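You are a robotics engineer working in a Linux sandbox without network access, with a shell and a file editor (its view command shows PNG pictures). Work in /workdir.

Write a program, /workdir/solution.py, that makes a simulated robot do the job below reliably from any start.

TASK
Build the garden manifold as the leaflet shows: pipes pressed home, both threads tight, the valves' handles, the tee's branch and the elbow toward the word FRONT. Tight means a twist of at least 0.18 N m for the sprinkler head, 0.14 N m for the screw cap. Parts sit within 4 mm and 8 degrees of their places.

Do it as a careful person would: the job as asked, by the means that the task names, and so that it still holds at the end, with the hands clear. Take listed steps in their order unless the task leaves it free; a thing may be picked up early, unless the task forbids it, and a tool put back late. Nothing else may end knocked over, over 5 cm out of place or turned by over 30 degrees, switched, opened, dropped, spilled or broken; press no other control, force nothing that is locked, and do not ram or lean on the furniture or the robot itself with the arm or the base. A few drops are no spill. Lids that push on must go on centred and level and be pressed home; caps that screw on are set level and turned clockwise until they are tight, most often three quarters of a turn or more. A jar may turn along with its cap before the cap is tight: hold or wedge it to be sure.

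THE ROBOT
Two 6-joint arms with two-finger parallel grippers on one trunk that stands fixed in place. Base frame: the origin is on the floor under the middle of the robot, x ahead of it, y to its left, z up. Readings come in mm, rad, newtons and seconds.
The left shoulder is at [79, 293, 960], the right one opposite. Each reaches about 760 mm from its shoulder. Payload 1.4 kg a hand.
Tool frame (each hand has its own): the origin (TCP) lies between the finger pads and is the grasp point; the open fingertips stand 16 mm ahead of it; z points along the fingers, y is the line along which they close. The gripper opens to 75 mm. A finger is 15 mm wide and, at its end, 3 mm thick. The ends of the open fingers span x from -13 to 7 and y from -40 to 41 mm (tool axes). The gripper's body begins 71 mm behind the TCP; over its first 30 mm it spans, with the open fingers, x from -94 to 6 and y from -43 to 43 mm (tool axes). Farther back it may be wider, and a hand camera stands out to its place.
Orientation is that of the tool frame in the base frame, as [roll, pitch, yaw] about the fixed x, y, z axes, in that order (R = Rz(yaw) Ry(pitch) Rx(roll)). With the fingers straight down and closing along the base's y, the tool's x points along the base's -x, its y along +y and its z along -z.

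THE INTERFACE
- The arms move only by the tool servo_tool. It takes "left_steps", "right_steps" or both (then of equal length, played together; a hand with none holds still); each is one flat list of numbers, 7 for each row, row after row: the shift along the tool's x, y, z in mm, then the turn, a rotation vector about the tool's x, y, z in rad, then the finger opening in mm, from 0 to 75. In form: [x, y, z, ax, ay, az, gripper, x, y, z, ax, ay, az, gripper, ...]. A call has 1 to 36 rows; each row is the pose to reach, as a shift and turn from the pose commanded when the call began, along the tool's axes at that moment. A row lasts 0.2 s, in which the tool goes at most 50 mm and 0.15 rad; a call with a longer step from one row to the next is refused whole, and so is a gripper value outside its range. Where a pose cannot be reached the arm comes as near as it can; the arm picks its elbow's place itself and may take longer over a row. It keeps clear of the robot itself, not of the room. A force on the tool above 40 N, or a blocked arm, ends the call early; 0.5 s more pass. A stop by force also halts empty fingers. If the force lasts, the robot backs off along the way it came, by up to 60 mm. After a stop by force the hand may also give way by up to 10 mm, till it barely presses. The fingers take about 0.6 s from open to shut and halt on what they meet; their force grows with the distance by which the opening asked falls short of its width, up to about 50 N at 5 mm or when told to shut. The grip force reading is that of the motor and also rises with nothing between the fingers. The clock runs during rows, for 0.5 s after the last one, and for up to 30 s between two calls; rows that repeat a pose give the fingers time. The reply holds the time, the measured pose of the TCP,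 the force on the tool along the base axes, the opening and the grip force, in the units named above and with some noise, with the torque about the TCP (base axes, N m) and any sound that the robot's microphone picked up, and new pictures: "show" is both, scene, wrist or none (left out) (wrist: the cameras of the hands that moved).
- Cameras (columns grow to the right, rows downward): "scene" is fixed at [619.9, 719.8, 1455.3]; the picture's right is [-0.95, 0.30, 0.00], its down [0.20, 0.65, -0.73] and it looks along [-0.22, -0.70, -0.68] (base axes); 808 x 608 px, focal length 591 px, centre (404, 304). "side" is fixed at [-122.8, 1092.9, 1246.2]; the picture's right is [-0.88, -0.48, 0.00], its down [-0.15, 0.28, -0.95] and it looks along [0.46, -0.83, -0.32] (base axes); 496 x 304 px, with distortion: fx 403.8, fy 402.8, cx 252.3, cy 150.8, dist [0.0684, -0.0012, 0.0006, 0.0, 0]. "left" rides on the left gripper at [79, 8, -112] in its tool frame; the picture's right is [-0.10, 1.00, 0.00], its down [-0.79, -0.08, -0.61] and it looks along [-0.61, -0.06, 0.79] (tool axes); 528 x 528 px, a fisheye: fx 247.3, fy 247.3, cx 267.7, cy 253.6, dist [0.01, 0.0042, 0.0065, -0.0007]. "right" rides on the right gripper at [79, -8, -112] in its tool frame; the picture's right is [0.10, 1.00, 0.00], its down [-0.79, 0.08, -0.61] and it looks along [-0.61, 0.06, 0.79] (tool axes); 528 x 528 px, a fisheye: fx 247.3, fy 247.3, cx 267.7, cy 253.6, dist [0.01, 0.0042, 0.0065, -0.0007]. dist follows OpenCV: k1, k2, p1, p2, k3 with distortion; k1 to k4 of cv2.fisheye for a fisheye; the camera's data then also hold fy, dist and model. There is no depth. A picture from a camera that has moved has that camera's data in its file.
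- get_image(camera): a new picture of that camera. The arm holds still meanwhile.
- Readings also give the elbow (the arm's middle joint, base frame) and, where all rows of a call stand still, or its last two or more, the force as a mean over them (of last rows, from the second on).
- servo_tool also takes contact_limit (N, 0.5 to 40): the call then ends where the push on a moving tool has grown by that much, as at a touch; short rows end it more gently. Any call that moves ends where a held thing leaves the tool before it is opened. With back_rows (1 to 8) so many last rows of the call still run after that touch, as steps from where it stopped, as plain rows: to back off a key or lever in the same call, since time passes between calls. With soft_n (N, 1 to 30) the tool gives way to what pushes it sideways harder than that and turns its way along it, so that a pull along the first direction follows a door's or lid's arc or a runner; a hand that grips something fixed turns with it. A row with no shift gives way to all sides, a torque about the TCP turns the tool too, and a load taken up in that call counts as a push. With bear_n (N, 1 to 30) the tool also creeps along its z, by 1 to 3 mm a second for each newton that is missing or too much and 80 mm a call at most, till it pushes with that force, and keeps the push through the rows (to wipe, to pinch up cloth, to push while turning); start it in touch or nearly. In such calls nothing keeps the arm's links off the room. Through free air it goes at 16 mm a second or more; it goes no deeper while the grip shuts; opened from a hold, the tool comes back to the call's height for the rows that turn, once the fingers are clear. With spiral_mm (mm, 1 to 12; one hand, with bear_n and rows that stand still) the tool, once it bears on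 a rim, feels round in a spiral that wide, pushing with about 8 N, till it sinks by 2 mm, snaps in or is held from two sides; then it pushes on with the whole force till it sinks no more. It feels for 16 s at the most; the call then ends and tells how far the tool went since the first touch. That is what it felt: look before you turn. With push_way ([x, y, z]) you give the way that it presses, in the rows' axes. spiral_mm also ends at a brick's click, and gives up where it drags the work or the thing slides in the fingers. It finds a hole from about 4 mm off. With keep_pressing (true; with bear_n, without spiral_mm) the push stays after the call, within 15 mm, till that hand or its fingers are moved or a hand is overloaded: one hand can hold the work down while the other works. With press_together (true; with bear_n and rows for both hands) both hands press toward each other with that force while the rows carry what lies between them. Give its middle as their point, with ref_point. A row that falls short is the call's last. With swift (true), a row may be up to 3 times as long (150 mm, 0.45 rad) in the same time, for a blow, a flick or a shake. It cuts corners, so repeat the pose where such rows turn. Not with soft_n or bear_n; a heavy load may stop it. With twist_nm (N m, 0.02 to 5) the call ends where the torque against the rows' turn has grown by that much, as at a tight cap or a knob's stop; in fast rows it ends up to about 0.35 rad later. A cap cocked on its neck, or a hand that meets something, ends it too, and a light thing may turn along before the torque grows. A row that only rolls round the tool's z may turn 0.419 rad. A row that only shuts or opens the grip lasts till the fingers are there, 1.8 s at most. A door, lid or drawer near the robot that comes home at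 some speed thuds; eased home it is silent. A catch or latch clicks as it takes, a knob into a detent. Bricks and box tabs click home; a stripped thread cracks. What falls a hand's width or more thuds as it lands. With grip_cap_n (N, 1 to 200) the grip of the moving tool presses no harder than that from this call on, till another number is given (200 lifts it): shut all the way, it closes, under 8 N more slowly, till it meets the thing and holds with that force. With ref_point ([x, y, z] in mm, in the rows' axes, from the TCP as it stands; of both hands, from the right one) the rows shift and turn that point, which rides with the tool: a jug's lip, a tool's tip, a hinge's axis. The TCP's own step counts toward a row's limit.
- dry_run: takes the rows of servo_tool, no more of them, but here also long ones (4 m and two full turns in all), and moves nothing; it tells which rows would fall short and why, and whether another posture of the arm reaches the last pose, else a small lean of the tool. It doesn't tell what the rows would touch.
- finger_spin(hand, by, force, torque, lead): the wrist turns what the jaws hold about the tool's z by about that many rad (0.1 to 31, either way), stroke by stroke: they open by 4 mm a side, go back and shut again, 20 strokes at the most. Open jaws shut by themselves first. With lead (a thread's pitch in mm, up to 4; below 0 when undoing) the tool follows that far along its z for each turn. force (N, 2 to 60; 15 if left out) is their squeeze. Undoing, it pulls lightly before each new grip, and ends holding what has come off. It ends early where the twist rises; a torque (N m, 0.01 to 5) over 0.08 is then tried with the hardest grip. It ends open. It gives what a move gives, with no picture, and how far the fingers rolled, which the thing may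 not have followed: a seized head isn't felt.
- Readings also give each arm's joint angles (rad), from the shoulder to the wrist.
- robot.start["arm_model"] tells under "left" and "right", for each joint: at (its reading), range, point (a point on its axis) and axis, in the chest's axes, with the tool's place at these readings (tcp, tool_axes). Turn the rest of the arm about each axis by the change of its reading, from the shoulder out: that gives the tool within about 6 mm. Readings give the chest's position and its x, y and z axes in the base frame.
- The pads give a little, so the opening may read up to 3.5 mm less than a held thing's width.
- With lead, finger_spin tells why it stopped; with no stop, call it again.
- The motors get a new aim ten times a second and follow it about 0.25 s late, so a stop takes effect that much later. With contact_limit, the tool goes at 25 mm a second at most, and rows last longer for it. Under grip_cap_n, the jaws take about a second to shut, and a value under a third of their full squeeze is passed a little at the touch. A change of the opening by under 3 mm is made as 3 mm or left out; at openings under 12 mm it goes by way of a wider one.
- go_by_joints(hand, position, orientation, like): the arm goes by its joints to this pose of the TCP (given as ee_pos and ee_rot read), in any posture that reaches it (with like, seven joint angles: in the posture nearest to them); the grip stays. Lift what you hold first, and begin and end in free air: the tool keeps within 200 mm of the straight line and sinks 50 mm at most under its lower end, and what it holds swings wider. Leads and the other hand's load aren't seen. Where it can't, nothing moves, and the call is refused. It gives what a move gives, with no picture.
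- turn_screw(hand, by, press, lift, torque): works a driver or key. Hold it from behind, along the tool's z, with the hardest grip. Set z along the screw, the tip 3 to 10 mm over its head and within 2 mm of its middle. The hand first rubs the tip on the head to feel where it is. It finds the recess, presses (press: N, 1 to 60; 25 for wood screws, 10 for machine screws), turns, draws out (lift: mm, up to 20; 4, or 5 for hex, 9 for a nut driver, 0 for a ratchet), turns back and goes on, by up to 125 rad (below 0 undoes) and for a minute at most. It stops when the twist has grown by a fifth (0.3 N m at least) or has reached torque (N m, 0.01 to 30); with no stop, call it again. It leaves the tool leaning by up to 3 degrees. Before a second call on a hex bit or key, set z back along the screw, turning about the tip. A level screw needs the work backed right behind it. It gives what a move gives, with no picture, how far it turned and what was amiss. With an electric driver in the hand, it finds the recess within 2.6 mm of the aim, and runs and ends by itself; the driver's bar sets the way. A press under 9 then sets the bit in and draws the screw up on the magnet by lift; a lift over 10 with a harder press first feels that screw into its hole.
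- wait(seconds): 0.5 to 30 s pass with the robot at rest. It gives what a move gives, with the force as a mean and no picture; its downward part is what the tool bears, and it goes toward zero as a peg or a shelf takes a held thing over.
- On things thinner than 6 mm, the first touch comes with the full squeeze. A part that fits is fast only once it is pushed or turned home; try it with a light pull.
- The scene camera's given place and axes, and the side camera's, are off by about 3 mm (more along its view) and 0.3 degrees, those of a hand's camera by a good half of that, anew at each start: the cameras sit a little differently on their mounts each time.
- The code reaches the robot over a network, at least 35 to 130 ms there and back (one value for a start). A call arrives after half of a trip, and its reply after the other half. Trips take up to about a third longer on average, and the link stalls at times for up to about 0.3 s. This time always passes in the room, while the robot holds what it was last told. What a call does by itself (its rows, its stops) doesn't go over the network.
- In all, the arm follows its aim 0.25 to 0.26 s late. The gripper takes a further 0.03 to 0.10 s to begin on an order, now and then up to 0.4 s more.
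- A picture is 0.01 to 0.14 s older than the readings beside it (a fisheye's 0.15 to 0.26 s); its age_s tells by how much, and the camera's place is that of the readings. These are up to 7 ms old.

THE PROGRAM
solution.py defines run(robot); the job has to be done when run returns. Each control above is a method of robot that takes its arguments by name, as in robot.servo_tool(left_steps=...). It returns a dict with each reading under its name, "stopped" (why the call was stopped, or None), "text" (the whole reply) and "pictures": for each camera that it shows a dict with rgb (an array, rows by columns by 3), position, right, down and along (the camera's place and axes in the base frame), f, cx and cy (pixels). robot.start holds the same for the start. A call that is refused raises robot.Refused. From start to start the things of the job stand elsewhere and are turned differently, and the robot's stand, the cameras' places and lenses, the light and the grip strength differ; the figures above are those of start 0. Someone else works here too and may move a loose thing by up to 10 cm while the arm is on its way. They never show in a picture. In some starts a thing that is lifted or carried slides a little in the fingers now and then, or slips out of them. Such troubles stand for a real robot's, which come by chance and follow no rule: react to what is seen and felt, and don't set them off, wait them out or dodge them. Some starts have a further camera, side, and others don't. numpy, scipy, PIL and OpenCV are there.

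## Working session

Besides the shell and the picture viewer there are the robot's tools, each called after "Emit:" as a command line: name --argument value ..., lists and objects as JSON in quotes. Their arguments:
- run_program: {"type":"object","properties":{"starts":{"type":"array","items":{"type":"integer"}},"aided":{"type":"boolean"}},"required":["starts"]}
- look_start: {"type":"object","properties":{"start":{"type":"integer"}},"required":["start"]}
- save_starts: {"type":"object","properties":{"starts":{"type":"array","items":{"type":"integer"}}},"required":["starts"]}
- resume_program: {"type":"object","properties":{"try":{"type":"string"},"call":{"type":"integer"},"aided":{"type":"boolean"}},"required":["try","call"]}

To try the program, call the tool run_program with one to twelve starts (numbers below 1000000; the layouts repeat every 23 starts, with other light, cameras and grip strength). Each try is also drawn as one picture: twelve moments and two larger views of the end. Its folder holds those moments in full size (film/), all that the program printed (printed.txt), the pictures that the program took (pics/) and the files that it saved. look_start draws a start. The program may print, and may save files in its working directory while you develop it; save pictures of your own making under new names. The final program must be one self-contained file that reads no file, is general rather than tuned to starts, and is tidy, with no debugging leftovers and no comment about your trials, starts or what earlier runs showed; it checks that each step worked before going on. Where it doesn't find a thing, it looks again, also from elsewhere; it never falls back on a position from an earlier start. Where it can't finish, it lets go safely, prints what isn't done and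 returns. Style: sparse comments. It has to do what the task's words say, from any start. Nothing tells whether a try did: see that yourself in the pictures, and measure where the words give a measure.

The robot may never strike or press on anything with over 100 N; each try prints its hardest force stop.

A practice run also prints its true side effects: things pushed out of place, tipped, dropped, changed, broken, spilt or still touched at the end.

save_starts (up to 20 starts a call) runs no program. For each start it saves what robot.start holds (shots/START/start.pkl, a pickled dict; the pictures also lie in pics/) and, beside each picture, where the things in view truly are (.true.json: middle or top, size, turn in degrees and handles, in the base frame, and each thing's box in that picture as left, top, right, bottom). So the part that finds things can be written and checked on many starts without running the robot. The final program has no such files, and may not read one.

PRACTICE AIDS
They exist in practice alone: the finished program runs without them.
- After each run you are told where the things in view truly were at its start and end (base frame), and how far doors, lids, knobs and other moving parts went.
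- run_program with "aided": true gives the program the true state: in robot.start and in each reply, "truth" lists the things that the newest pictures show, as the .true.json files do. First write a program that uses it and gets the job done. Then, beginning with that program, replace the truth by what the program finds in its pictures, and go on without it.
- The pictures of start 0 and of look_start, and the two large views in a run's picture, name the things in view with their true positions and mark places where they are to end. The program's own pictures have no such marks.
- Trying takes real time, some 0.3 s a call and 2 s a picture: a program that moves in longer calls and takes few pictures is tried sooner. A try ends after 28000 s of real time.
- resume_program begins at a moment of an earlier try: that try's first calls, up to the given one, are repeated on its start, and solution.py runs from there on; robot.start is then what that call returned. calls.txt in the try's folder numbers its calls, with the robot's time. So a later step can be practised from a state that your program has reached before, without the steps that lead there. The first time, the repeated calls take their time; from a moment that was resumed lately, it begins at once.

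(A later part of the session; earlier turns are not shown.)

```bash
cd /workdir && wc -l src/* && cat go.sh mk.sh && cat src/p_hands.py
```

```text
    91 src/a_geometry.py
   147 src/b_shapes.py
    90 src/bb_parts.py
    65 src/c_camera.py
    88 src/cc_colour.py
    76 src/d_outline.py
    54 src/e_kinematics.py
    72 src/f_match.py
   133 src/g_world.py
   238 src/h_arm.py
    64 src/i_clear.py
   114 src/j_grips.py
   354 src/k_find.py
    66 src/l_paths.py
   250 src/m_cell.py
   176 src/n_routes.py
    58 src/o_joints.py
   196 src/p_hands.py
   334 src/q_fit.py
   232 src/r_job.py
  2898 total
#!/bin/bash
# go.sh [run call] [extra.py..]: traced solution.py, resumed if run and call are given
if [[ "$1" =~ ^[0-9] ]]; then echo "RESUME=('/workdir/runs/$1',$2)" > v/resume.py; shift 2; else echo "RESUME=()" > v/resume.py; fi
./mk.sh harness.py v/resume.py "$@" trace.py
#!/bin/bash
# mk.sh experiment.py : solution.py = src + experiment
cat src/*.py > solution.py; for f in "$@"; do echo >> solution.py; echo >> solution.py; cat $f >> solution.py; done
python -c "import ast;ast.parse(open('solution.py').read())"


# ---------------------------------------------------------------- taking, carrying and setting down

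# a thing that is expected counts as seen from a sureness of SURE on, any other from PLAIN on
SURE, PLAIN = 0.1, 0.18
SLIDE = spread((0.7, 0.3, 0.7), (0.7, 2, 0.7))


class Hands(Cell):
    """Moves one part at a time, watching it with the hands' cameras."""

    def sureness(self, body, *views):
        return sureness(body, views, self.world.bodies)

    def move(self, arm, *poses, **options):
        if not arm.go(*poses, **options) or arm.strained():
            raise Trouble('the %s hand has met something' % arm.hand)

    def close_in(self, arm, aim, tolerance):
        """Goes to a pose that is worked out anew after each look."""
        for attempt in range(3):
            if norm(offset(arm.T, aim())[:3]) > tolerance + 0.3 * attempt:
                self.move(arm, aim(), pace=12, look=True)

    def in_hand(self, arm, part, covariance):
        """A covariance about the TCP as one of the held part."""
        A = about(-apply(inverse(arm.T), part.T[:3, 3]))
        return A @ covariance @ A.T

    def reach_for(self, arm, part, grip, opening):
        """Brings the open fingers round the part."""
        self.trying = [(arm, part.T @ grip)]
        self.travel(arm, part.T @ grip @ pose([0, 0, -BACK]), opening, look=True)
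        if missing(part, [arm.view], self.world.bodies):
            if not part.holder:
                self.disown(part)
            raise Trouble('the %s is not where it was' % part.name)
        self.just_found = []
        self.move(arm, part.T @ grip @ pose([0, 0, -12]), pace=12, look=True)
        self.close_in(arm, lambda: part.T @ grip, 1.2)

    def pinch(self, arm, part, width):
        arm.hold(0, rows=1)
        arm.hold()
        if not -2.1 < arm.gap - width < 2.5:
            self.let_go(arm, width + PLAY)
            if not part.holder:
                self.mislay(part)
            raise Trouble('the fingers missed the ' + part.name)
        arm.width = arm.gap

    def grasp(self, arm, part, grip, width):
        """Shuts the fingers on the part, which centres it between them."""
        miss = offset(inverse(arm.T) @ part.T @ grip, np.eye(4))
        self.pinch(arm, part, width)
        part.T = arm.T @ nudged(np.eye(4), miss * [1, 0, 1, 0, 1, 0]) @ inverse(grip)
        self.world.put(part, part.T, self.in_hand(arm, part, spread((1, 0.7, 1), (1.5, 2, 1.5))), arm)

    def grab(self, part, station, side, k, g):
        arm, width, grip = self.arms[side], station.grips.widths[g], station.grips.tools[g]
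        self.world.put(part, station.poses[k], about_middle(part, AT_REST), part.holder)
        if part.name == 'washer':
            # it is so thin that its height is felt, by the fingertips on the top below it
            self.reach_for(arm, part, shifted(grip, 4 * UP), width + PLAY)
            arm.touch(shifted(part.T @ grip, -2 * UP), force=3)
            arm.relax()
            part.T = shifted(part.T, (arm.T - part.T @ grip)[2, 3] * UP)
            arm.touch(shifted(arm.T, -UP), force=2)
        else:
            self.reach_for(arm, part, grip, width + station.play[side, k, g])
        self.grasp(arm, part, grip, width)

    def take(self, part, station, side, k, g):
        self.grab(part, station, side, k, g)
        arm = part.holder
        arm.go(shifted(arm.T, LIFT * UP), pace=10)
        self.watch(arm)
        if part.name == 'washer' and self.sureness(part, arm.view) < SURE / 2:
            self.mislay(part)
            raise Trouble('the washer has not come along')

    def mislay(self, part):
        self.last_seen[part] = part.centre
        self.ghosts += [part] * isinstance(part.holder, Body)
        self.world.forget(part)

    def disown(self, part):
        """Gives a part up; if it has only just been found, that was some other thing."""
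        if part in self.just_found:
            self.decoys.append(copy(part))
            self.world.forget(part)
        else:
            self.mislay(part)

    def watch(self, arm):
        """Makes sure how the part sits between the fingers, where it may have slid; returns whether it is seen."""
        part = self.held(arm)
        sinking = np.r_[arm.T[2, :3], 0, 0, 0]
        self.world.doubt(part, self.in_hand(arm, part, SLIDE + 2 * np.outer(sinking, sinking)))
        expected = inverse(arm.T) @ part.T
        arm.look()
        if arm.slipped():
            self.mislay(part)
            raise Trouble('the %s has slipped from the fingers' % part.name)
        views = self.second_look(arm)
        score, body = self.likeliest(arm, part, expected, views)
        if score > max(1.3 * self.sureness(part, *views) + 0.06 / len(views) ** 2, SURE) and apart(body, part) > 3:
            self.world.put(part, body.T, self.in_hand(arm, body, 2 * SLIDE), arm)
            arm.look()
            views = self.second_look(arm)
        return not missing(part, views, self.world.bodies)

    def likeliest(self, arm, part, expected, views):
        """The best of all the ways in which the part could be between the fingers, with its score."""
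        angles = np.radians(np.arange(-90, 91, 6))
        poses = arm.T @ turn(1, angles) @ expected
        shifts = np.array([(x, 0, z) for x in range(-24, 25, 2) for z in range(-24, 25, 2)]) @ arm.T[:3, :3].T
        scores = sum(templates_of(part.name).scores(Clues(view, []), poses, np.array([shifts] * len(poses))) for view in views)
        scores = scores * (1 - 0.3 * np.abs(angles)[:, None]) * (1 - 0.003 * norm(shifts))
        others, pads = [body for body in self.world.bodies if body is not part], carried(arm.T, finger_balls(arm.gap) - [0, 0, 4, 0])
        options = [(-np.inf, part)]
        for k in np.argsort(-scores.max(1))[:4]:
            shift = shifts[scores[k].argmax()]
            body = Body(part.name, part.shape, shifted(poses[k], shift))
            refine(body, views, others, spread(1.5, 3))
            if abs(clearance(pads, [body])) < 2.5 and all(overlap(body, other) < 0.05 for other in others):
                options.append((sureness(body, views, others) - 0.1 * abs(angles[k]) - 0.003 * norm(shift), body))
        return max(options, key=lambda option: option[0])

    def let_go(self, arm, opening, back=BACK):
        """Opens the fingers and draws them back."""
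        if norm(arm.force) > 6:
            arm.relax()
        arm.hold(min(opening, OPEN), rows=1)
        if back:
            ends = shifted(arm.T @ pose(-np.outer((1, 0.7, 0.4, 0), back * UP)), 3 * UP)
            try:
                arm.go(ends[np.argmax(arm.joints(ends)[1] > 0.03)], pace=12, look=True)
            except NoWay:
                arm.look()

    def set_down(self, part, station, side, k, g):
        arm = self.arms[side]

        def aim(height):
            return shifted(station.poses[k], height * UP) @ inverse(part.T) @ arm.T

        self.trying = [(arm, aim(0))]
        self.travel(arm, aim(LIFT))
        self.watch(arm)
        arm.go(aim(6), pace=12, look=True)
        arm.touch(aim(-3))
        self.world.put(part, station.poses[k], about_middle(part, AT_REST))
        self.let_go(arm, arm.gap + station.play[side, k, g])

    def put_away(self, arm):
        """Sets what the hand has on a free spot, and looks for it there anew."""
        part, side = self.held(arm), self.arms.index(arm)
        stations = resting_stations(self, Grips(part))
        while part.holder:
            station = min(stations, key=lambda station: station.best[side, -1] + station.extra, default=None)
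            if station is None or np.isinf(station.best[side, -1]):
                self.lay_down(arm)
            elif station.check(*station.choose(side, -1)):
                self.set_down(part, station, *station.choose(side, -1))
        self.mislay(part)
        before = part.T
        if not self.search([part], around(part.centre, 60)) and part.name == 'elbow' and part.T[:3, 0] @ before[:3, 0] < -0.8:
            self.swap_ends(part)

    def swap_ends(self, elbow):
        """The elbow's two ends look alike, but only one of them takes a pipe."""
        swap = pose([0, -40, 40], [[-1, 0, 0], [0, 0, 1], [0, 1, 0]])
        self.world.put(elbow, elbow.T @ swap, spread(1, 1.5), elbow.holder)

    def lay_down(self, arm):
        """Lets go of the part as low over the table as the grip allows, however it comes to lie."""
        part, obstacles, options = self.held(arm), self.in_way_of(arm), []
        local, load = inverse(arm.T) @ part.T, self.load(arm, arm.gap + PLAY)
        for spot, swing, tilt in product(self.spots, (-0.5, 0, 0.5), np.arange(-0.3, 1.4, 0.15)):
            T = leaning(bearing(arm, spot) + swing, tilt)
            T = shifted(T, spot - apply(T @ local, part.shape.centre))
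            T = shifted(T, (1 + TABLE_Z - (carried(T, load) @ [0, 0, 1, -1]).min()) * UP)
            q, margin = arm.joints(np.array([T, shifted(T, LIFT * UP), T @ pose([0, 0, -BACK])]))
            body = Body(part.name, part.shape, T @ local)
            if margin.min() > 0.08 and clearance(carried(T, load), obstacles, -np.inf) > 15 and room(arm, q, load, obstacles)[1:].min() > 10:
                options.append((body.centre[2] + 10 * np.exp((self.table[0, 0] + 45 - spot[0]) / 30), T))
        if not options:
            raise Trouble('no way to set down the ' + part.name)
        T = min(options, key=lambda option: option[0])[1]
        self.travel(arm, shifted(T, LIFT * UP))
        arm.go(shifted(T, 6 * UP), pace=12)
        arm.touch(shifted(T, -2 * UP))
        self.mislay(part)
        self.let_go(arm, arm.gap + PLAY)
```

```bash
cd /workdir && cat src/q_fit.py
```

```text
# ---------------------------------------------------------------- putting a part in its place and making it fast

NUDGE = spread((1.2, 1.2, 0.05), (0.15, 0.15, 0.3))
ASIDE = np.stack(np.meshgrid(*[np.arange(-4, 4.1, 0.25)] * 2), -1)
GUIDED = spread((0.6, 0.6, 99), (1, 1, 999))
TIGHT, ASKEW = 0.3, 3.5 * DEG


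class Fitter(Hands):

    def review(self, arm, goal, untouched=True):
        """Looks at the part and at the header, both of which a touch may have shifted."""
        self.world.doubt(self.header, NUDGE)
        seen = self.watch(arm)
        views = [arm.view] + [eye.view for eye in self.arms if eye is self.watcher]
        if self.sureness(self.header, *views) < SURE / 2 > self.sureness(goal.parent, *views):
            self.mislay(self.header)
            raise Trouble('the header is not where it was')
        # once touched, a loose part below may hang on this one till that is lowered again
        if untouched and goal.below and missing(goal.parent, views, self.world.bodies):
            raise Trouble('the %s is not seen in its place' % goal.parent.name)
        if not seen:
            raise Trouble('the %s is not seen between the fingers' % self.held(arm).name)

    def review_guided(self, goal):
        """The same where the part is on its way down its place."""
        part = goal.part
        self.world.doubt(self.header, NUDGE)
        self.world.doubt(part, self.in_hand(part.holder, part, SLIDE))
        self.world.measure(part, goal.on_axis(part), self.world.sensitivity(goal.parent), GUIDED)
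        part.holder.look()
        self.second_look(part.holder)

    def enter(self, goal, part, side, k):
        """Taps the part onto its mouth, each time where the mouth is then likeliest to be, till it goes in."""
        arm = self.arms[side]

        def aim(height, aside=(0, 0)):
            return shifted(goal.seat() @ SPINS[k], [*aside, goal.depth + height]) @ inverse(part.T) @ arm.T

        self.trying = [(arm, aim(-goal.depth))]
        self.travel(arm, aim(HOVER), look=True)
        self.stand_by(arm, part, goal.parent)
        creep, belief = np.zeros(2), (1 + dot(ASIDE, ASIDE) / 1.5) ** -2
        for attempt in range(8):
            self.review(arm, goal, untouched=not attempt)
            self.move(arm, aim(8), pace=6, look=True)
            self.second_look(arm)
            for _ in range(3):
                aside = ASIDE.reshape(-1, 2)[cv2.GaussianBlur(belief, (0, 0), 2.5).argmax()]
                for _ in range(3):
                    arm.go(shifted(arm.T, 4 * UP), aim(12, aside - creep), aim(3.5, aside - creep), pace=4)
                    over = goal.miss(part)[:2]
                    creep += 0.6 * np.clip(over - aside, -2, 2)
                    if norm(over - aside) < 0.7:
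                        break
                arm.touch(shifted(arm.T, -(goal.miss(part)[2] + 4.5) * UP))
                *landed, height = goal.miss(part)
                if height > 4 and arm.strained():
                    raise Trouble('the %s hand has met something' % arm.hand)
                if height > 4:
                    # it has met the mouth early, so it has slid down in the fingers
                    self.world.put(part, shifted(part.T, -height * UP), self.in_hand(arm, part, 4 * SLIDE), arm)
                    break
                for again in (False, True):
                    if height > -3 and not (again and arm.force[2] > 2.5):
                        arm.touch(shifted(arm.T, -UP), force=4)
                        height = goal.height(part)
                if height < -3 and norm(goal.miss(part)[:2]) < 4.5:
                    goal.part, goal.snapped, arm.sounds = part, False, ''
                    return
                off = ASIDE - (2 * over + landed) / 3
                belief *= 1 - 0.75 * np.exp(-dot(off, off) / 0.8)
            self.move(arm, shifted(arm.T, 6 * UP), aim(12), pace=6)
        if part.name == 'elbow':
            self.swap_ends(part)
        raise Trouble('the %s does not go into its place' % part.name)

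    def find_fitted(self, goal, views):
        """Finds how a fitted part is turned, or the washer caught; returns whether the part may be there."""
        part, riders = goal.part, [(body, body.T) for body in self.parts if body.holder is goal.part]
        others = [body for body in self.world.bodies if body is not part]
        poses = [part.T] + [goal.on_axis(part, -goal.depth)] * int(goal.miss(part)[2] > 2.5 - goal.depth)
        if HOLDS[part.name][0] == 1:
            poses = [T @ spin for T in poses for spin in turn(2, np.radians(np.arange(0, 360, 8)))]
        if part.name == 'washer':
            leans = turn(2, np.arange(8) * np.pi / 4) @ turn(1, 18 * DEG)
            poses = [goal.seat(), goal.on_axis(part, 0), *goal.on_axis(part, -4) @ leans]
        # where the front is hidden all turns look alike, so the present one counts for more
        body = max((Body(part.name, part.shape, T) for T in poses), key=lambda body: evidence(body, views, others)[0]
                   - 8 * (abs(wrap(goal.askew(body) - goal.askew(part))) > DEG))
        refine(body, views, others, spread((0.7, 0.7, 1.5), (0.7, 0.7, 6)))
        part.sureness = sureness(body, views, others)
        if part.sureness > SURE / 2:
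            self.world.put(part, goal.on_axis(body), spread(0.4, (0.5, 0.5, 2)), goal.parent)
            for rider, T in riders:
                self.world.put(rider, T, spread(0.4, (0.5, 0.5, 2)), part)
        return part.sureness > PLAIN if part.name == 'washer' else not missing(body, views, others)

    def leave(self, goal, height=None, back=BACK):
        """Lets go of the part, which stays on the manifold with its foot at this height."""
        part = goal.part
        arm = part.holder
        arm.relax()
        self.world.put(part, goal.on_axis(part, height), spread((0.3, 0.3, 0.7), (0.5, 0.5, 5)), goal.parent)
        self.world.doubt(self.header, NUDGE)
        self.let_go(arm, arm.gap + PLAY, back)
        if back and not self.find_fitted(goal, self.second_look(arm)):
            raise Trouble('the %s is not seen in its place' % part.name)

    def back_out(self, goal, reason):
        part, goal.part = goal.part, None
        part.holder.go(shifted(part.holder.T, (25 - min(goal.miss(part)[2], 0)) * UP), pace=6)
        raise Trouble('the %s %s' % (part.name, reason))

    def sink(self, goal):
        """Lets the part slide down as far as it goes with little force; returns whether it has gone well in."""
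        part, arm = goal.part, goal.part.holder
        for force in (0, 4, 8):
            arm.touch(goal.on_axis(part, -goal.depth) @ inverse(part.T) @ arm.T, force=force)
            if goal.miss(part)[2] < 3 - goal.depth or norm(goal.miss(part)[:2]) > 6:
                break
        self.review_guided(goal)
        if goal.miss(part)[2] > -4 or (goal.miss(part)[2] > -8 and norm(goal.miss(part)[:2]) > 2.5):
            self.back_out(goal, 'sticks on its way in')
        return goal.miss(part)[2] < -8

    def turn_part(self, goal, angle, force=0.0, lift=0.0):
        part, arm = goal.part, goal.part.holder
        angles = np.linspace(0, angle, int(abs(angle) / 0.08) + 2)
        poses = goal.on_axis(part) @ turn(2, angles) @ inverse(part.T) @ arm.T
        return arm.touch(*([*shifted(poses, lift * UP), poses[-1]] if lift else poses[1:]), force=force, pace=20)

    def regrip(self, goal, angle):
        """Takes the part anew, in the best way to turn it by the angle and then press it."""
        part = goal.part
        if isinstance(part.holder, Arm):
            self.leave(goal, -goal.depth)
            angle = -goal.askew(part)
        grips, poses = Grips(part), part.T @ kind_of(part.name).alike[:HOLDS[part.name][0]]
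        for share in (1, 0.5, 0.2):
            stations = [Station(self, grips, poses @ turn(2, turned), 0, work, tilts=(0, 100))
                        for turned, work in ((0, 0), (share * angle, 2))]
            cost, choice = cheapest(stations)
            if np.isfinite(cost):
                self.grab(part, stations[0], *choice)
                part.holder.sounds = ''
                return
        raise Trouble('no way to take hold of the ' + part.name)

    def face_front(self, goal):
        for _ in range(10):
            angle = -goal.askew(goal.part)
            if abs(angle) < 2 * DEG:
                return
            if abs(angle) > 8 * DEG:
                if abs(self.free_turn(goal)) < 7 * DEG:
                    self.regrip(goal, angle)
                angle = self.free_turn(goal) or np.clip(angle, -7 * DEG, 7 * DEG)
            # resting on its stub, the elbow would take the valve below round with it
            self.turn_part(goal, angle, lift=8 * (goal.name == 'elbow' and abs(angle) > 4 * DEG))
            self.review_guided(goal)
        if abs(goal.askew(goal.part)) > 5 * DEG:
            raise Trouble('the %s does not turn to the front' % goal.name)

    def free_turn(self, goal):
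        """How far the hand can turn the part toward the front as it holds it."""
        part, arm, angles = goal.part, goal.part.holder, np.linspace(0, -goal.askew(goal.part), 13)
        q, margin = arm.joints(goal.on_axis(part) @ turn(2, angles) @ inverse(part.T) @ arm.T)
        obstacles = [body for body in self.in_way_of(arm) if body is not part]
        gaps = room(arm, q, np.vstack([finger_balls(arm.gap)[ROOTS], PALM, WRIST, CAMERA]), obstacles)
        free = (margin > min(margin[0] - 0.01, 0.05)) & (gaps > min(gaps[0] - 1, 4))
        return angles[np.cumprod(free).sum() - 1]

    def press(self, goal):
        """Presses harder and harder till the part is home; only a pipe that is nearly down gets the full force."""
        arm = goal.part.holder
        q, forces = arm.q, list(range(12, 41, 4))
        while True:
            goal.snapped |= 'snap' in arm.sounds
            left = goal.miss(goal.part)[2] + goal.depth
            if goal.home() or not forces or arm.stopped or (forces[0] > 16 and (left > 6 or goal.name not in PIPES)):
                return
            if left < -12:
                self.back_out(goal, 'has missed its place')
            arm.pulse(q, forces.pop(0))

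    def press_home(self, goal):
        part = goal.part
        for _ in range(4):
            if not isinstance(part.holder, Arm):
                if goal.home() and abs(goal.askew(part)) < ASKEW:
                    return
                self.regrip(goal, -goal.askew(part))
            if self.sink(goal):
                self.face_front(goal)
                self.press(goal)
            self.leave(goal, -goal.depth if goal.home() else None)
        raise Trouble('the %s does not stay in its place' % goal.name)

    def hook_on(self, goal, part, side, k):
        """Lowers the washer, leaning, so that its free side goes over the thread."""
        arm = self.arms[side]

        def aim(height):
            return goal.over_mouth(height, 3, HOOK)[k] @ inverse(part.T) @ arm.T

        self.trying = [(arm, aim(0))]
        self.travel(arm, aim(HOVER + 5), look=True)
        self.stand_by(arm, part, goal.parent)
        self.review(arm, goal)
        self.move(arm, aim(14), pace=6, look=True)
        self.second_look(arm)
        self.close_in(arm, lambda: aim(11), 1.5)
        arm.touch(aim(2))
        goal.part = part

    def seat_washer(self, goal):
        """Draws the hooked washer against the thread, which centres it, and lets it drop."""
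        part, arm = goal.part, goal.part.holder
        if not isinstance(arm, Arm):
            return
        k = round(goal.spin(part) / (2 * np.pi) * len(SPINS)) % len(SPINS)
        back = (goal.seat() @ SPINS[k])[:3, 1]

        def aim(height, lean):
            return goal.over_mouth(height, -2, lean)[k] @ inverse(part.T) @ arm.T

        for strokes in [[(0, HOOK, 0), (-1, HOOK, 1.5), (-1, RELEASE, 1.5)]] + [[(-1, HOOK, 1.5), (-1, RELEASE, 1.5)]] * 2:
            for height, lean, force in strokes:
                if not arm.slipped():
                    arm.touch(aim(height, lean), force=force, pull=2 * back)
            if arm.slipped():
                # the thread has drawn it out of the fingers
                arm.go(shifted(arm.T, 10 * UP), aim(9, RELEASE), aim(1, RELEASE), pace=6)
                break
            arm.relax()
            if norm(goal.miss(part)[:2]) > 6 or not -8 < goal.miss(part)[2] < 1:
                self.back_out(goal, 'has not caught on the thread')
            arm.hold(arm.gap + 8, rows=1)
            arm.hold(0, rows=1)
            arm.hold()
            if arm.slipped():
                break
        else:
            self.back_out(goal, 'does not drop')
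        # it may hang askew on the thread, so the shut fingers pat it down
        arm.touch(shifted(arm.T, 1.5 * back), shifted(arm.T, 1.5 * back - 7 * UP))
        arm.go(shifted(arm.T, 17 * UP), pace=6)
        self.leave(goal, -goal.depth)

    def screw_tight(self, goal):
        part, below = goal.part, goal.parent
        if isinstance(part.holder, Arm):
            part.holder.touch(shifted(part.holder.T, -2 * UP), force=3)
            self.turn_part(goal, -0.2, 3)
            self.review_guided(goal)
            if goal.miss(part)[2] > -2.5:
                self.back_out(goal, 'has not caught on the thread')
            self.leave(goal)
        turns = Station(self, Grips(part), goal.seat() @ NOTCHES, 0, 0.3, tilts=(0, 100))
        if below is self.header:
            return self.tighten(goal, turns, *widest_sweep(turns.checked()))
        # the adaptor would turn along on its pipe, so the other hand holds it
        holds = Station(self, Grips(below), below.T @ kind_of(below.name).alike, 0, tilts=(90, 115))
        worth, sweep, hold = steadied_sweep(turns, holds)
        if np.isinf(worth):
            raise Trouble('no way to hold the %s and turn the %s' % (below.name, part.name))
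        arm, width = self.arms[hold[0]], holds.grips.widths[hold[2]]
        self.reach_for(arm, below, inverse(below.T) @ holds.tool(*hold[1:]), width + holds.play[hold])
        self.pinch(arm, below, width)
        self.parked.add(arm)
        self.watcher = arm
        try:
            self.tighten(goal, turns, worth, sweep)
        finally:
            self.parked.discard(arm)
            self.watcher = None
            self.let_go(arm, width + holds.play[hold])

    def tighten(self, goal, station, worth, sweep):
        """Turns the part clockwise, stroke by stroke, till two strokes in a row have ended on a high twist."""
        if np.isinf(worth):
            raise Trouble('no way to turn the ' + goal.name)
        part, (side, k, g, steps) = goal.part, sweep
        arm, grip, width = self.arms[side], station.grips.tools[g], station.grips.widths[g]
        free, tight = [0.06] * 3, 0

        def turned():
            return (k * NOTCH - goal.spin(part) + 1) % (2 * np.pi) - 1

        def rewind():
            self.world.put(part, goal.on_axis(part) @ turn(2, turned()), spread(0.5, (1, 1, 0.1)), goal.parent)

        def stroke(rise):
            rises = [rise]
            while turned() < steps * NOTCH - 0.05 and len(rises) < 30:
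                if not self.turn_part(goal, -min(0.1 if rises[-1] > 0.12 else 0.35, steps * NOTCH - turned()), 3):
                    break
                rises.append(arm.torque[2] - np.median(free))
                # a weak grip slips before the full twist is reached
                if rises[-1] > TIGHT or (len(rises) > 4 and min(rises[-4:]) > 0.7 * TIGHT):
                    return True, rises[-1]
                free.extend([arm.torque[2]] * int(rises[-1] < 0.12))
            return False, rises[-1]

        def leeway(count, way):
            return min(count, arm.within_reach(arm.joints(part.T @ NOTCHES[way * np.arange(1, count + 2)] @ grip)[0]) - 1)

        # the hand sets to in the middle of its sweep, from where the robot can tell how far it gets either way
        k -= steps // 2
        rewind()
        self.reach_for(arm, part, grip, width + PLAY)
        back, ahead = leeway(steps // 2, 1), leeway(steps - steps // 2, -1)
        k, steps, rise = k + back, back + ahead, 0.0
        if steps < 2:
            raise Trouble('no room to turn the ' + part.name)
        for _ in range(int(10 * np.pi / (steps * NOTCH)) + 2):
            self.grasp(arm, part, grip, width)
            firm, rise = stroke(rise)
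            tight = (tight + 1) * firm
            self.leave(goal, back=BACK * (tight > 1))
            if tight > 1:
                if goal.miss(part)[2] > 3 - goal.depth:
                    raise Trouble('the %s jams before it is down' % part.name)
                return
            self.move(arm, shifted(arm.T, 4 * UP))
            way = shifted(part.T, 4 * UP) @ turn(2, np.linspace(0, turned(), steps + 1)) @ grip
            rewind()
            self.move(arm, *way[1:], look=True)
            self.close_in(arm, lambda: part.T @ grip, 1.8)
        raise Trouble('the %s does not get tight' % part.name)
```

```bash
cd /workdir && cat src/r_job.py && cat src/o_joints.py
```

```text
# ---------------------------------------------------------------- the job

FIRST_OUTLET = (OUTLETS[0], 0, 0)


class Job(Fitter):

    def __init__(self, robot):
        super().__init__(robot)
        self.goals, self.berths, tops = [], [], {}
        for name, outlet in LEAFLET:
            self.goals.append(Goal(self.header, name, outlet, tops.get(outlet)))
            if name != 'washer':
                tops[outlet] = self.goals[-1]

    def berth(self):
        """A pose for the header, close to where it stands, in which both hands get at the sprinkler's outlet."""
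        header, skin = self.header, kind_of('header').skin
        x, y, yaw = (a.ravel() for a in np.meshgrid(*[np.arange(-36, 37, 9)] * 2, np.radians(np.arange(-20, 21, 5))))
        poses = shifted(header.T @ turn(2, yaw), np.c_[x, y, 0 * x])
        reach = np.max([norm(apply(poses, [FIRST_OUTLET])[:, 0, :2] - shoulder(hand)[:2]) for hand in SIDES], 0)
        costs = np.maximum(reach, 665) + 0.15 * np.hypot(x, y) + 45 * np.abs(yaw) + 15 * (x ** 2 + y ** 2 + yaw ** 2 > 0)
        obstacles = self.obstacles(header)

        def gaps(T):
            hull = carried(T, skin)
            return np.array([min(hull[:, 0].min() - self.table[0, 0], 20)]
                            + [min(clearance(hull, [body], -np.inf), 24 if body in self.parts else 10) for body in obstacles])

        spare = gaps(header.T) - 1
        return next(poses[k] for k in np.argsort(costs) if np.hypot(x[k], y[k]) < 39 and (gaps(poses[k]) > spare).all())

    def draw_header(self, berth):
        """Slides the header there by the first outlet."""
        header, grips = self.header, Grips(self.header)
        if norm(apply(berth - header.T, FIRST_OUTLET)) < 15:
            return
        stations = [Station(self, grips, T[None]) for T in (header.T, berth)]
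        cost, (side, _, g) = cheapest(stations)
        if np.isinf(cost):
            return
        arm, grip, width = self.arms[side], grips.tools[g], grips.widths[g]
        self.reach_for(arm, header, grip, width + PLAY)
        self.pinch(arm, header, width)
        aim = berth @ inverse(header.T) @ arm.T
        try:
            for force in (0, 2, 4, 6, 9, 12):
                way = (aim - arm.T)[:3, 3] * [1, 1, 0]
                if norm(way) > 5 and not arm.touch(aim, pull=force * unit(way), pace=5):
                    break
        finally:
            self.world.put(header, shifted(berth, (arm.T - aim)[:3, 3] * [1, 1, 0]), spread((3, 3, 0.3), (0.15, 0.15, 4)))
            arm.relax()
            self.let_go(arm, width + PLAY)
        self.find_header()

    def advance(self, goal):
        """Takes a part that suits the goal one step nearer to it."""
        if self.berths:
            return self.draw_header(self.berths.pop())
        for arm in self.arms:
            if self.held(arm) and self.held(arm).name != goal.name:
                self.put_away(arm)
        parts = [part for part in self.parts if isinstance(part.holder, Arm)]
        parts = parts or [part for part in self.loose() if part.name == goal.name]
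        if not parts:
            return self.fell_in(goal) or self.seek(goal.name)
        (_, route), part = min(((plan(self, part, goal), part) for part in parts), key=lambda option: option[0][0])
        if not route:
            if part in self.just_found:
                self.disown(part)
            elif not part.holder:
                if goal.troubles % 2 and self.make_room(part):
                    return
                self.mislay(part)
            raise Trouble('no way to bring the %s to its place' % goal.name)
        station, (side, k, grip) = route[0]
        if not part.holder:
            self.take(part, station, side, k, grip)
        elif station.work:
            (self.hook_on if goal.name == 'washer' else self.enter)(goal, part, side, k)
        else:
            self.set_down(part, station, side, k, grip)

    def make_room(self, part):
        """Takes away a neighbour that may be in the way of taking this part."""
        for other in sorted(self.loose(), key=lambda other: norm(other.centre - part.centre))[1:]:
            if norm(other.centre - part.centre) < 130:
                start = start_station(self, Grips(other))
                cost, choice = cheapest([start])
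                if np.isfinite(cost):
                    self.take(other, start, *choice)
                    return True

    def fell_in(self, goal):
        """Whether a part that got lost over its place has dropped into it."""
        for part, point in list(self.last_seen.items()):
            if part.name == goal.name and part not in self.world.bodies and norm(point - goal.seat()[:3, 3]) < 100:
                goal.part, goal.snapped = part, False
                self.world.put(part, goal.seat(), spread(0.5, (0.5, 0.5, 5)), goal.parent)
                self.inspect(goal.outlet)
                if part in self.world.bodies and part.sureness > PLAIN:
                    return True
                self.mislay(part)
                goal.part, self.last_seen[part] = None, point

    def seek(self, name):
        """Looks for a missing part where it was last seen, or else by its board, and then all over the table."""
        parts = [part for part in self.parts if part.name == name and part not in self.world.bodies]
        areas = [around(self.last_seen[part], 135) for part in parts if part in self.last_seen] or [self.home_area(name)]
        (x0, y0), (x1, y1) = self.table
        areas += [np.array([[x0, y], [x1, y + (y1 - y0) / 3]]) for y in np.linspace(y0, y1, 4)[:3]]
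        for area in areas:
            lost = self.search(parts, area)
            self.just_found = [part for part in parts if part not in lost]
            if self.just_found:
                return
        self.decoys, self.slant = [], 0.2 - 1.5 * np.clip(self.slant, -0.4, 0.4)
        raise Lost('the %s was not found' % name)

    def recover(self, goal):
        """After a mishap, frees the hands from the manifold and makes sure where things are."""
        touched = goal.part is not None
        for arm in self.arms:
            part = self.held(arm)
            touched |= norm(apply(inverse(self.header.T), arm.T[:3, 3]) / (330, 150, 350)) < 1
            if part and arm.slipped():
                self.mislay(part)
            elif part and part is goal.part:
                with suppress(Trouble):
                    self.leave(goal)
            elif arm.strained() or (part and norm(goal.miss(part)) < 20):
                with suppress(NoWay):
                    arm.go(shifted(arm.T @ pose([0, 0, 0 if part else -BACK]), 20 * UP), pace=6)
            if not self.held(arm) and arm.opening < 35:
                arm.hold(45, rows=1)
        self.park_both()
        if touched or self.header not in self.world.bodies:
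            self.find_header()
            self.inspect(goal.outlet)
        for arm in self.arms:
            if self.held(arm) and goal.troubles % 2 == 0:
                self.put_away(arm)

    def inspect(self, outlet):
        """Looks from two sides at what stands on an outlet; the goals that are not met are open again."""
        goals = [goal for goal in self.goals if goal.outlet == outlet and goal.part in self.world.bodies
                 and isinstance(goal.part.holder, Body)]
        if not goals:
            return
        self.world.doubt(self.header, NUDGE)
        views = self.look_at([(goals[-1].part.T[:3, 3] - 15 * UP, swing, 0.6, 170) for swing in (-0.5, 0.5)])
        seen = False
        for goal in goals[::-1]:
            seen |= goal.snapped
            if not seen or HOLDS[goal.name][0] == 1:
                seen = self.find_fitted(goal, views) or seen
            if not seen:
                self.mislay(goal.part)
            goal.done = goal.done and seen and abs(goal.askew(goal.part)) < ASKEW + 2 * DEG

    def install(self, goal):
        mishap, self.failed = False, []
        for _ in range(60):
            try:
                if mishap:
                    mishap = False
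                    self.recover(goal)
                if goal.parent not in self.world.bodies:
                    return
                if goal.part not in self.world.bodies:
                    goal.part = None
                    self.advance(goal)
                    continue
                {'screw cap': self.screw_tight, 'sprinkler head': self.screw_tight,
                 'washer': self.seat_washer}.get(goal.name, self.press_home)(goal)
                goal.done = True
                return
            except Trouble as trouble:
                mishap, goal.troubles = True, goal.troubles + (3 if isinstance(trouble, Lost) else 1)
                self.failed, self.trying = self.failed + self.trying, []
                if goal.troubles > 11:
                    raise
        raise Trouble('the %s does not get to its place' % goal.name)

    def survey(self):
        self.find_boards()
        for names in (PIPES, FITTINGS):
            self.search([part for part in self.parts if part.name in names], self.home_area(names[0]))
        self.find_header()
        for part in self.loose():
            if overlap(part, self.header) > 0.1:
                self.world.forget(part)
        for name in sorted({part.name for part in self.parts if part not in self.world.bodies}):
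            with suppress(Trouble):
                self.seek(name)
        self.berths = [self.berth()] * 2

    def open_goals(self):
        return [goal for goal in self.goals if not goal.done]

    def build(self):
        for _ in range(6):
            while self.open_goals():
                self.install(self.open_goals()[0])
            for outlet in range(len(OUTLETS)):
                self.inspect(outlet)
            if not self.open_goals():
                return
        raise Trouble('the parts do not stay in their places')

    def withdraw(self):
        """Sets down what a hand still has, and takes both hands away."""
        for arm in self.arms:
            if self.held(arm):
                with suppress(Trouble):
                    self.put_away(arm)
        self.park_both()


def run(robot):
    job = Job(robot)
    for steps in ((job.survey, job.build), (job.withdraw,)):
        try:
            for step in steps:
                step()
        except (Trouble, robot.Refused) as trouble:
            print('Stopped: %s.' % trouble)
    if job.open_goals():
        print('Not done: %s.' % ', '.join(goal.name for goal in job.open_goals()))


# ---------------------------------------------------------------- the leaflet

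# the parts in the order of fitting, each with its outlet, counted from the brass end
LEAFLET = [('screw cap', 4), ('long pipe', 0), ('long pipe', 3), ('short pipe', 1), ('short pipe', 2),
           ('adaptor', 0), ('blue valve', 1), ('red valve', 2), ('tee', 3), ('washer', 0), ('sprinkler head', 0),
           ('stub pipe', 1), ('stub pipe', 2), ('stub pipe', 3), ('hose tail', 1), ('elbow', 2), ('stop end', 3)]
# how far a part goes past the mouth of what takes it
DEPTHS = {'screw cap': 11.8, 'washer': 13.7, 'sprinkler head': 10.7}
HOOK, RELEASE = 20 * DEG, 9 * DEG


class Goal:
    """Where a part belongs: on the header's outlet or on the part of the goal below it."""

    def __init__(self, header, name, outlet, below):
        self.header, self.name, self.below, self.depth = header, name, below, DEPTHS.get(name, 22.3)
        self.mouth = ((0, 0, 2 * SHAPES[below.name].half[2]) if below
                      else (OUTLETS[outlet], 0, 93.1 if outlet == 4 else SOCKET_TOP))
        self.outlet, self.part, self.troubles = outlet, None, 0
        self.done = self.snapped = False

    @property
    def parent(self):
        return self.below.part if self.below else self.header

    def seat(self):
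        return pose(apply(self.parent.T, self.mouth), self.header.T[:3, :3]) @ pose(-self.depth * UP)

    def over_mouth(self, height, beyond, lean):
        """The washer's poses over the mouth, its free side lowered and shifted away from the fingers."""
        return self.seat() @ SPINS @ pose([0, 9.4 - beyond, self.depth + height]) @ turn(0, lean) @ pose([0, -9.4, 0])

    def miss(self, part):
        """The place of the part's foot from the mouth."""
        return part.T[:3, 3] - apply(self.parent.T, self.mouth)

    def height(self, part):
        """The height of a held part's foot over the mouth; the readings sink a little under a push."""
        return self.miss(part)[2] + 0.25 * max(part.holder.force[2], 0)

    def home(self):
        """Pipes snap home; fittings only slide onto them."""
        return self.snapped if self.name in PIPES else self.miss(self.part)[2] < 2.5 - self.depth

    def spin(self, part):
        x, y, _ = self.header.T[:3, :3].T @ part.T[:3, 0]
        return np.arctan2(y, x)

    def askew(self, part):
        """How far a part that has a front is turned from FRONT."""
        return self.spin(part) * (HOLDS[part.name][0] == 1)

    def on_axis(self, part, height=None):
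        """The part's pose straight on the mouth, with its foot at this height or else where it is."""
        height = self.miss(part)[2] if height is None else height
        return shifted(self.seat() @ turn(2, self.spin(part)), (height + self.depth) * UP)
```

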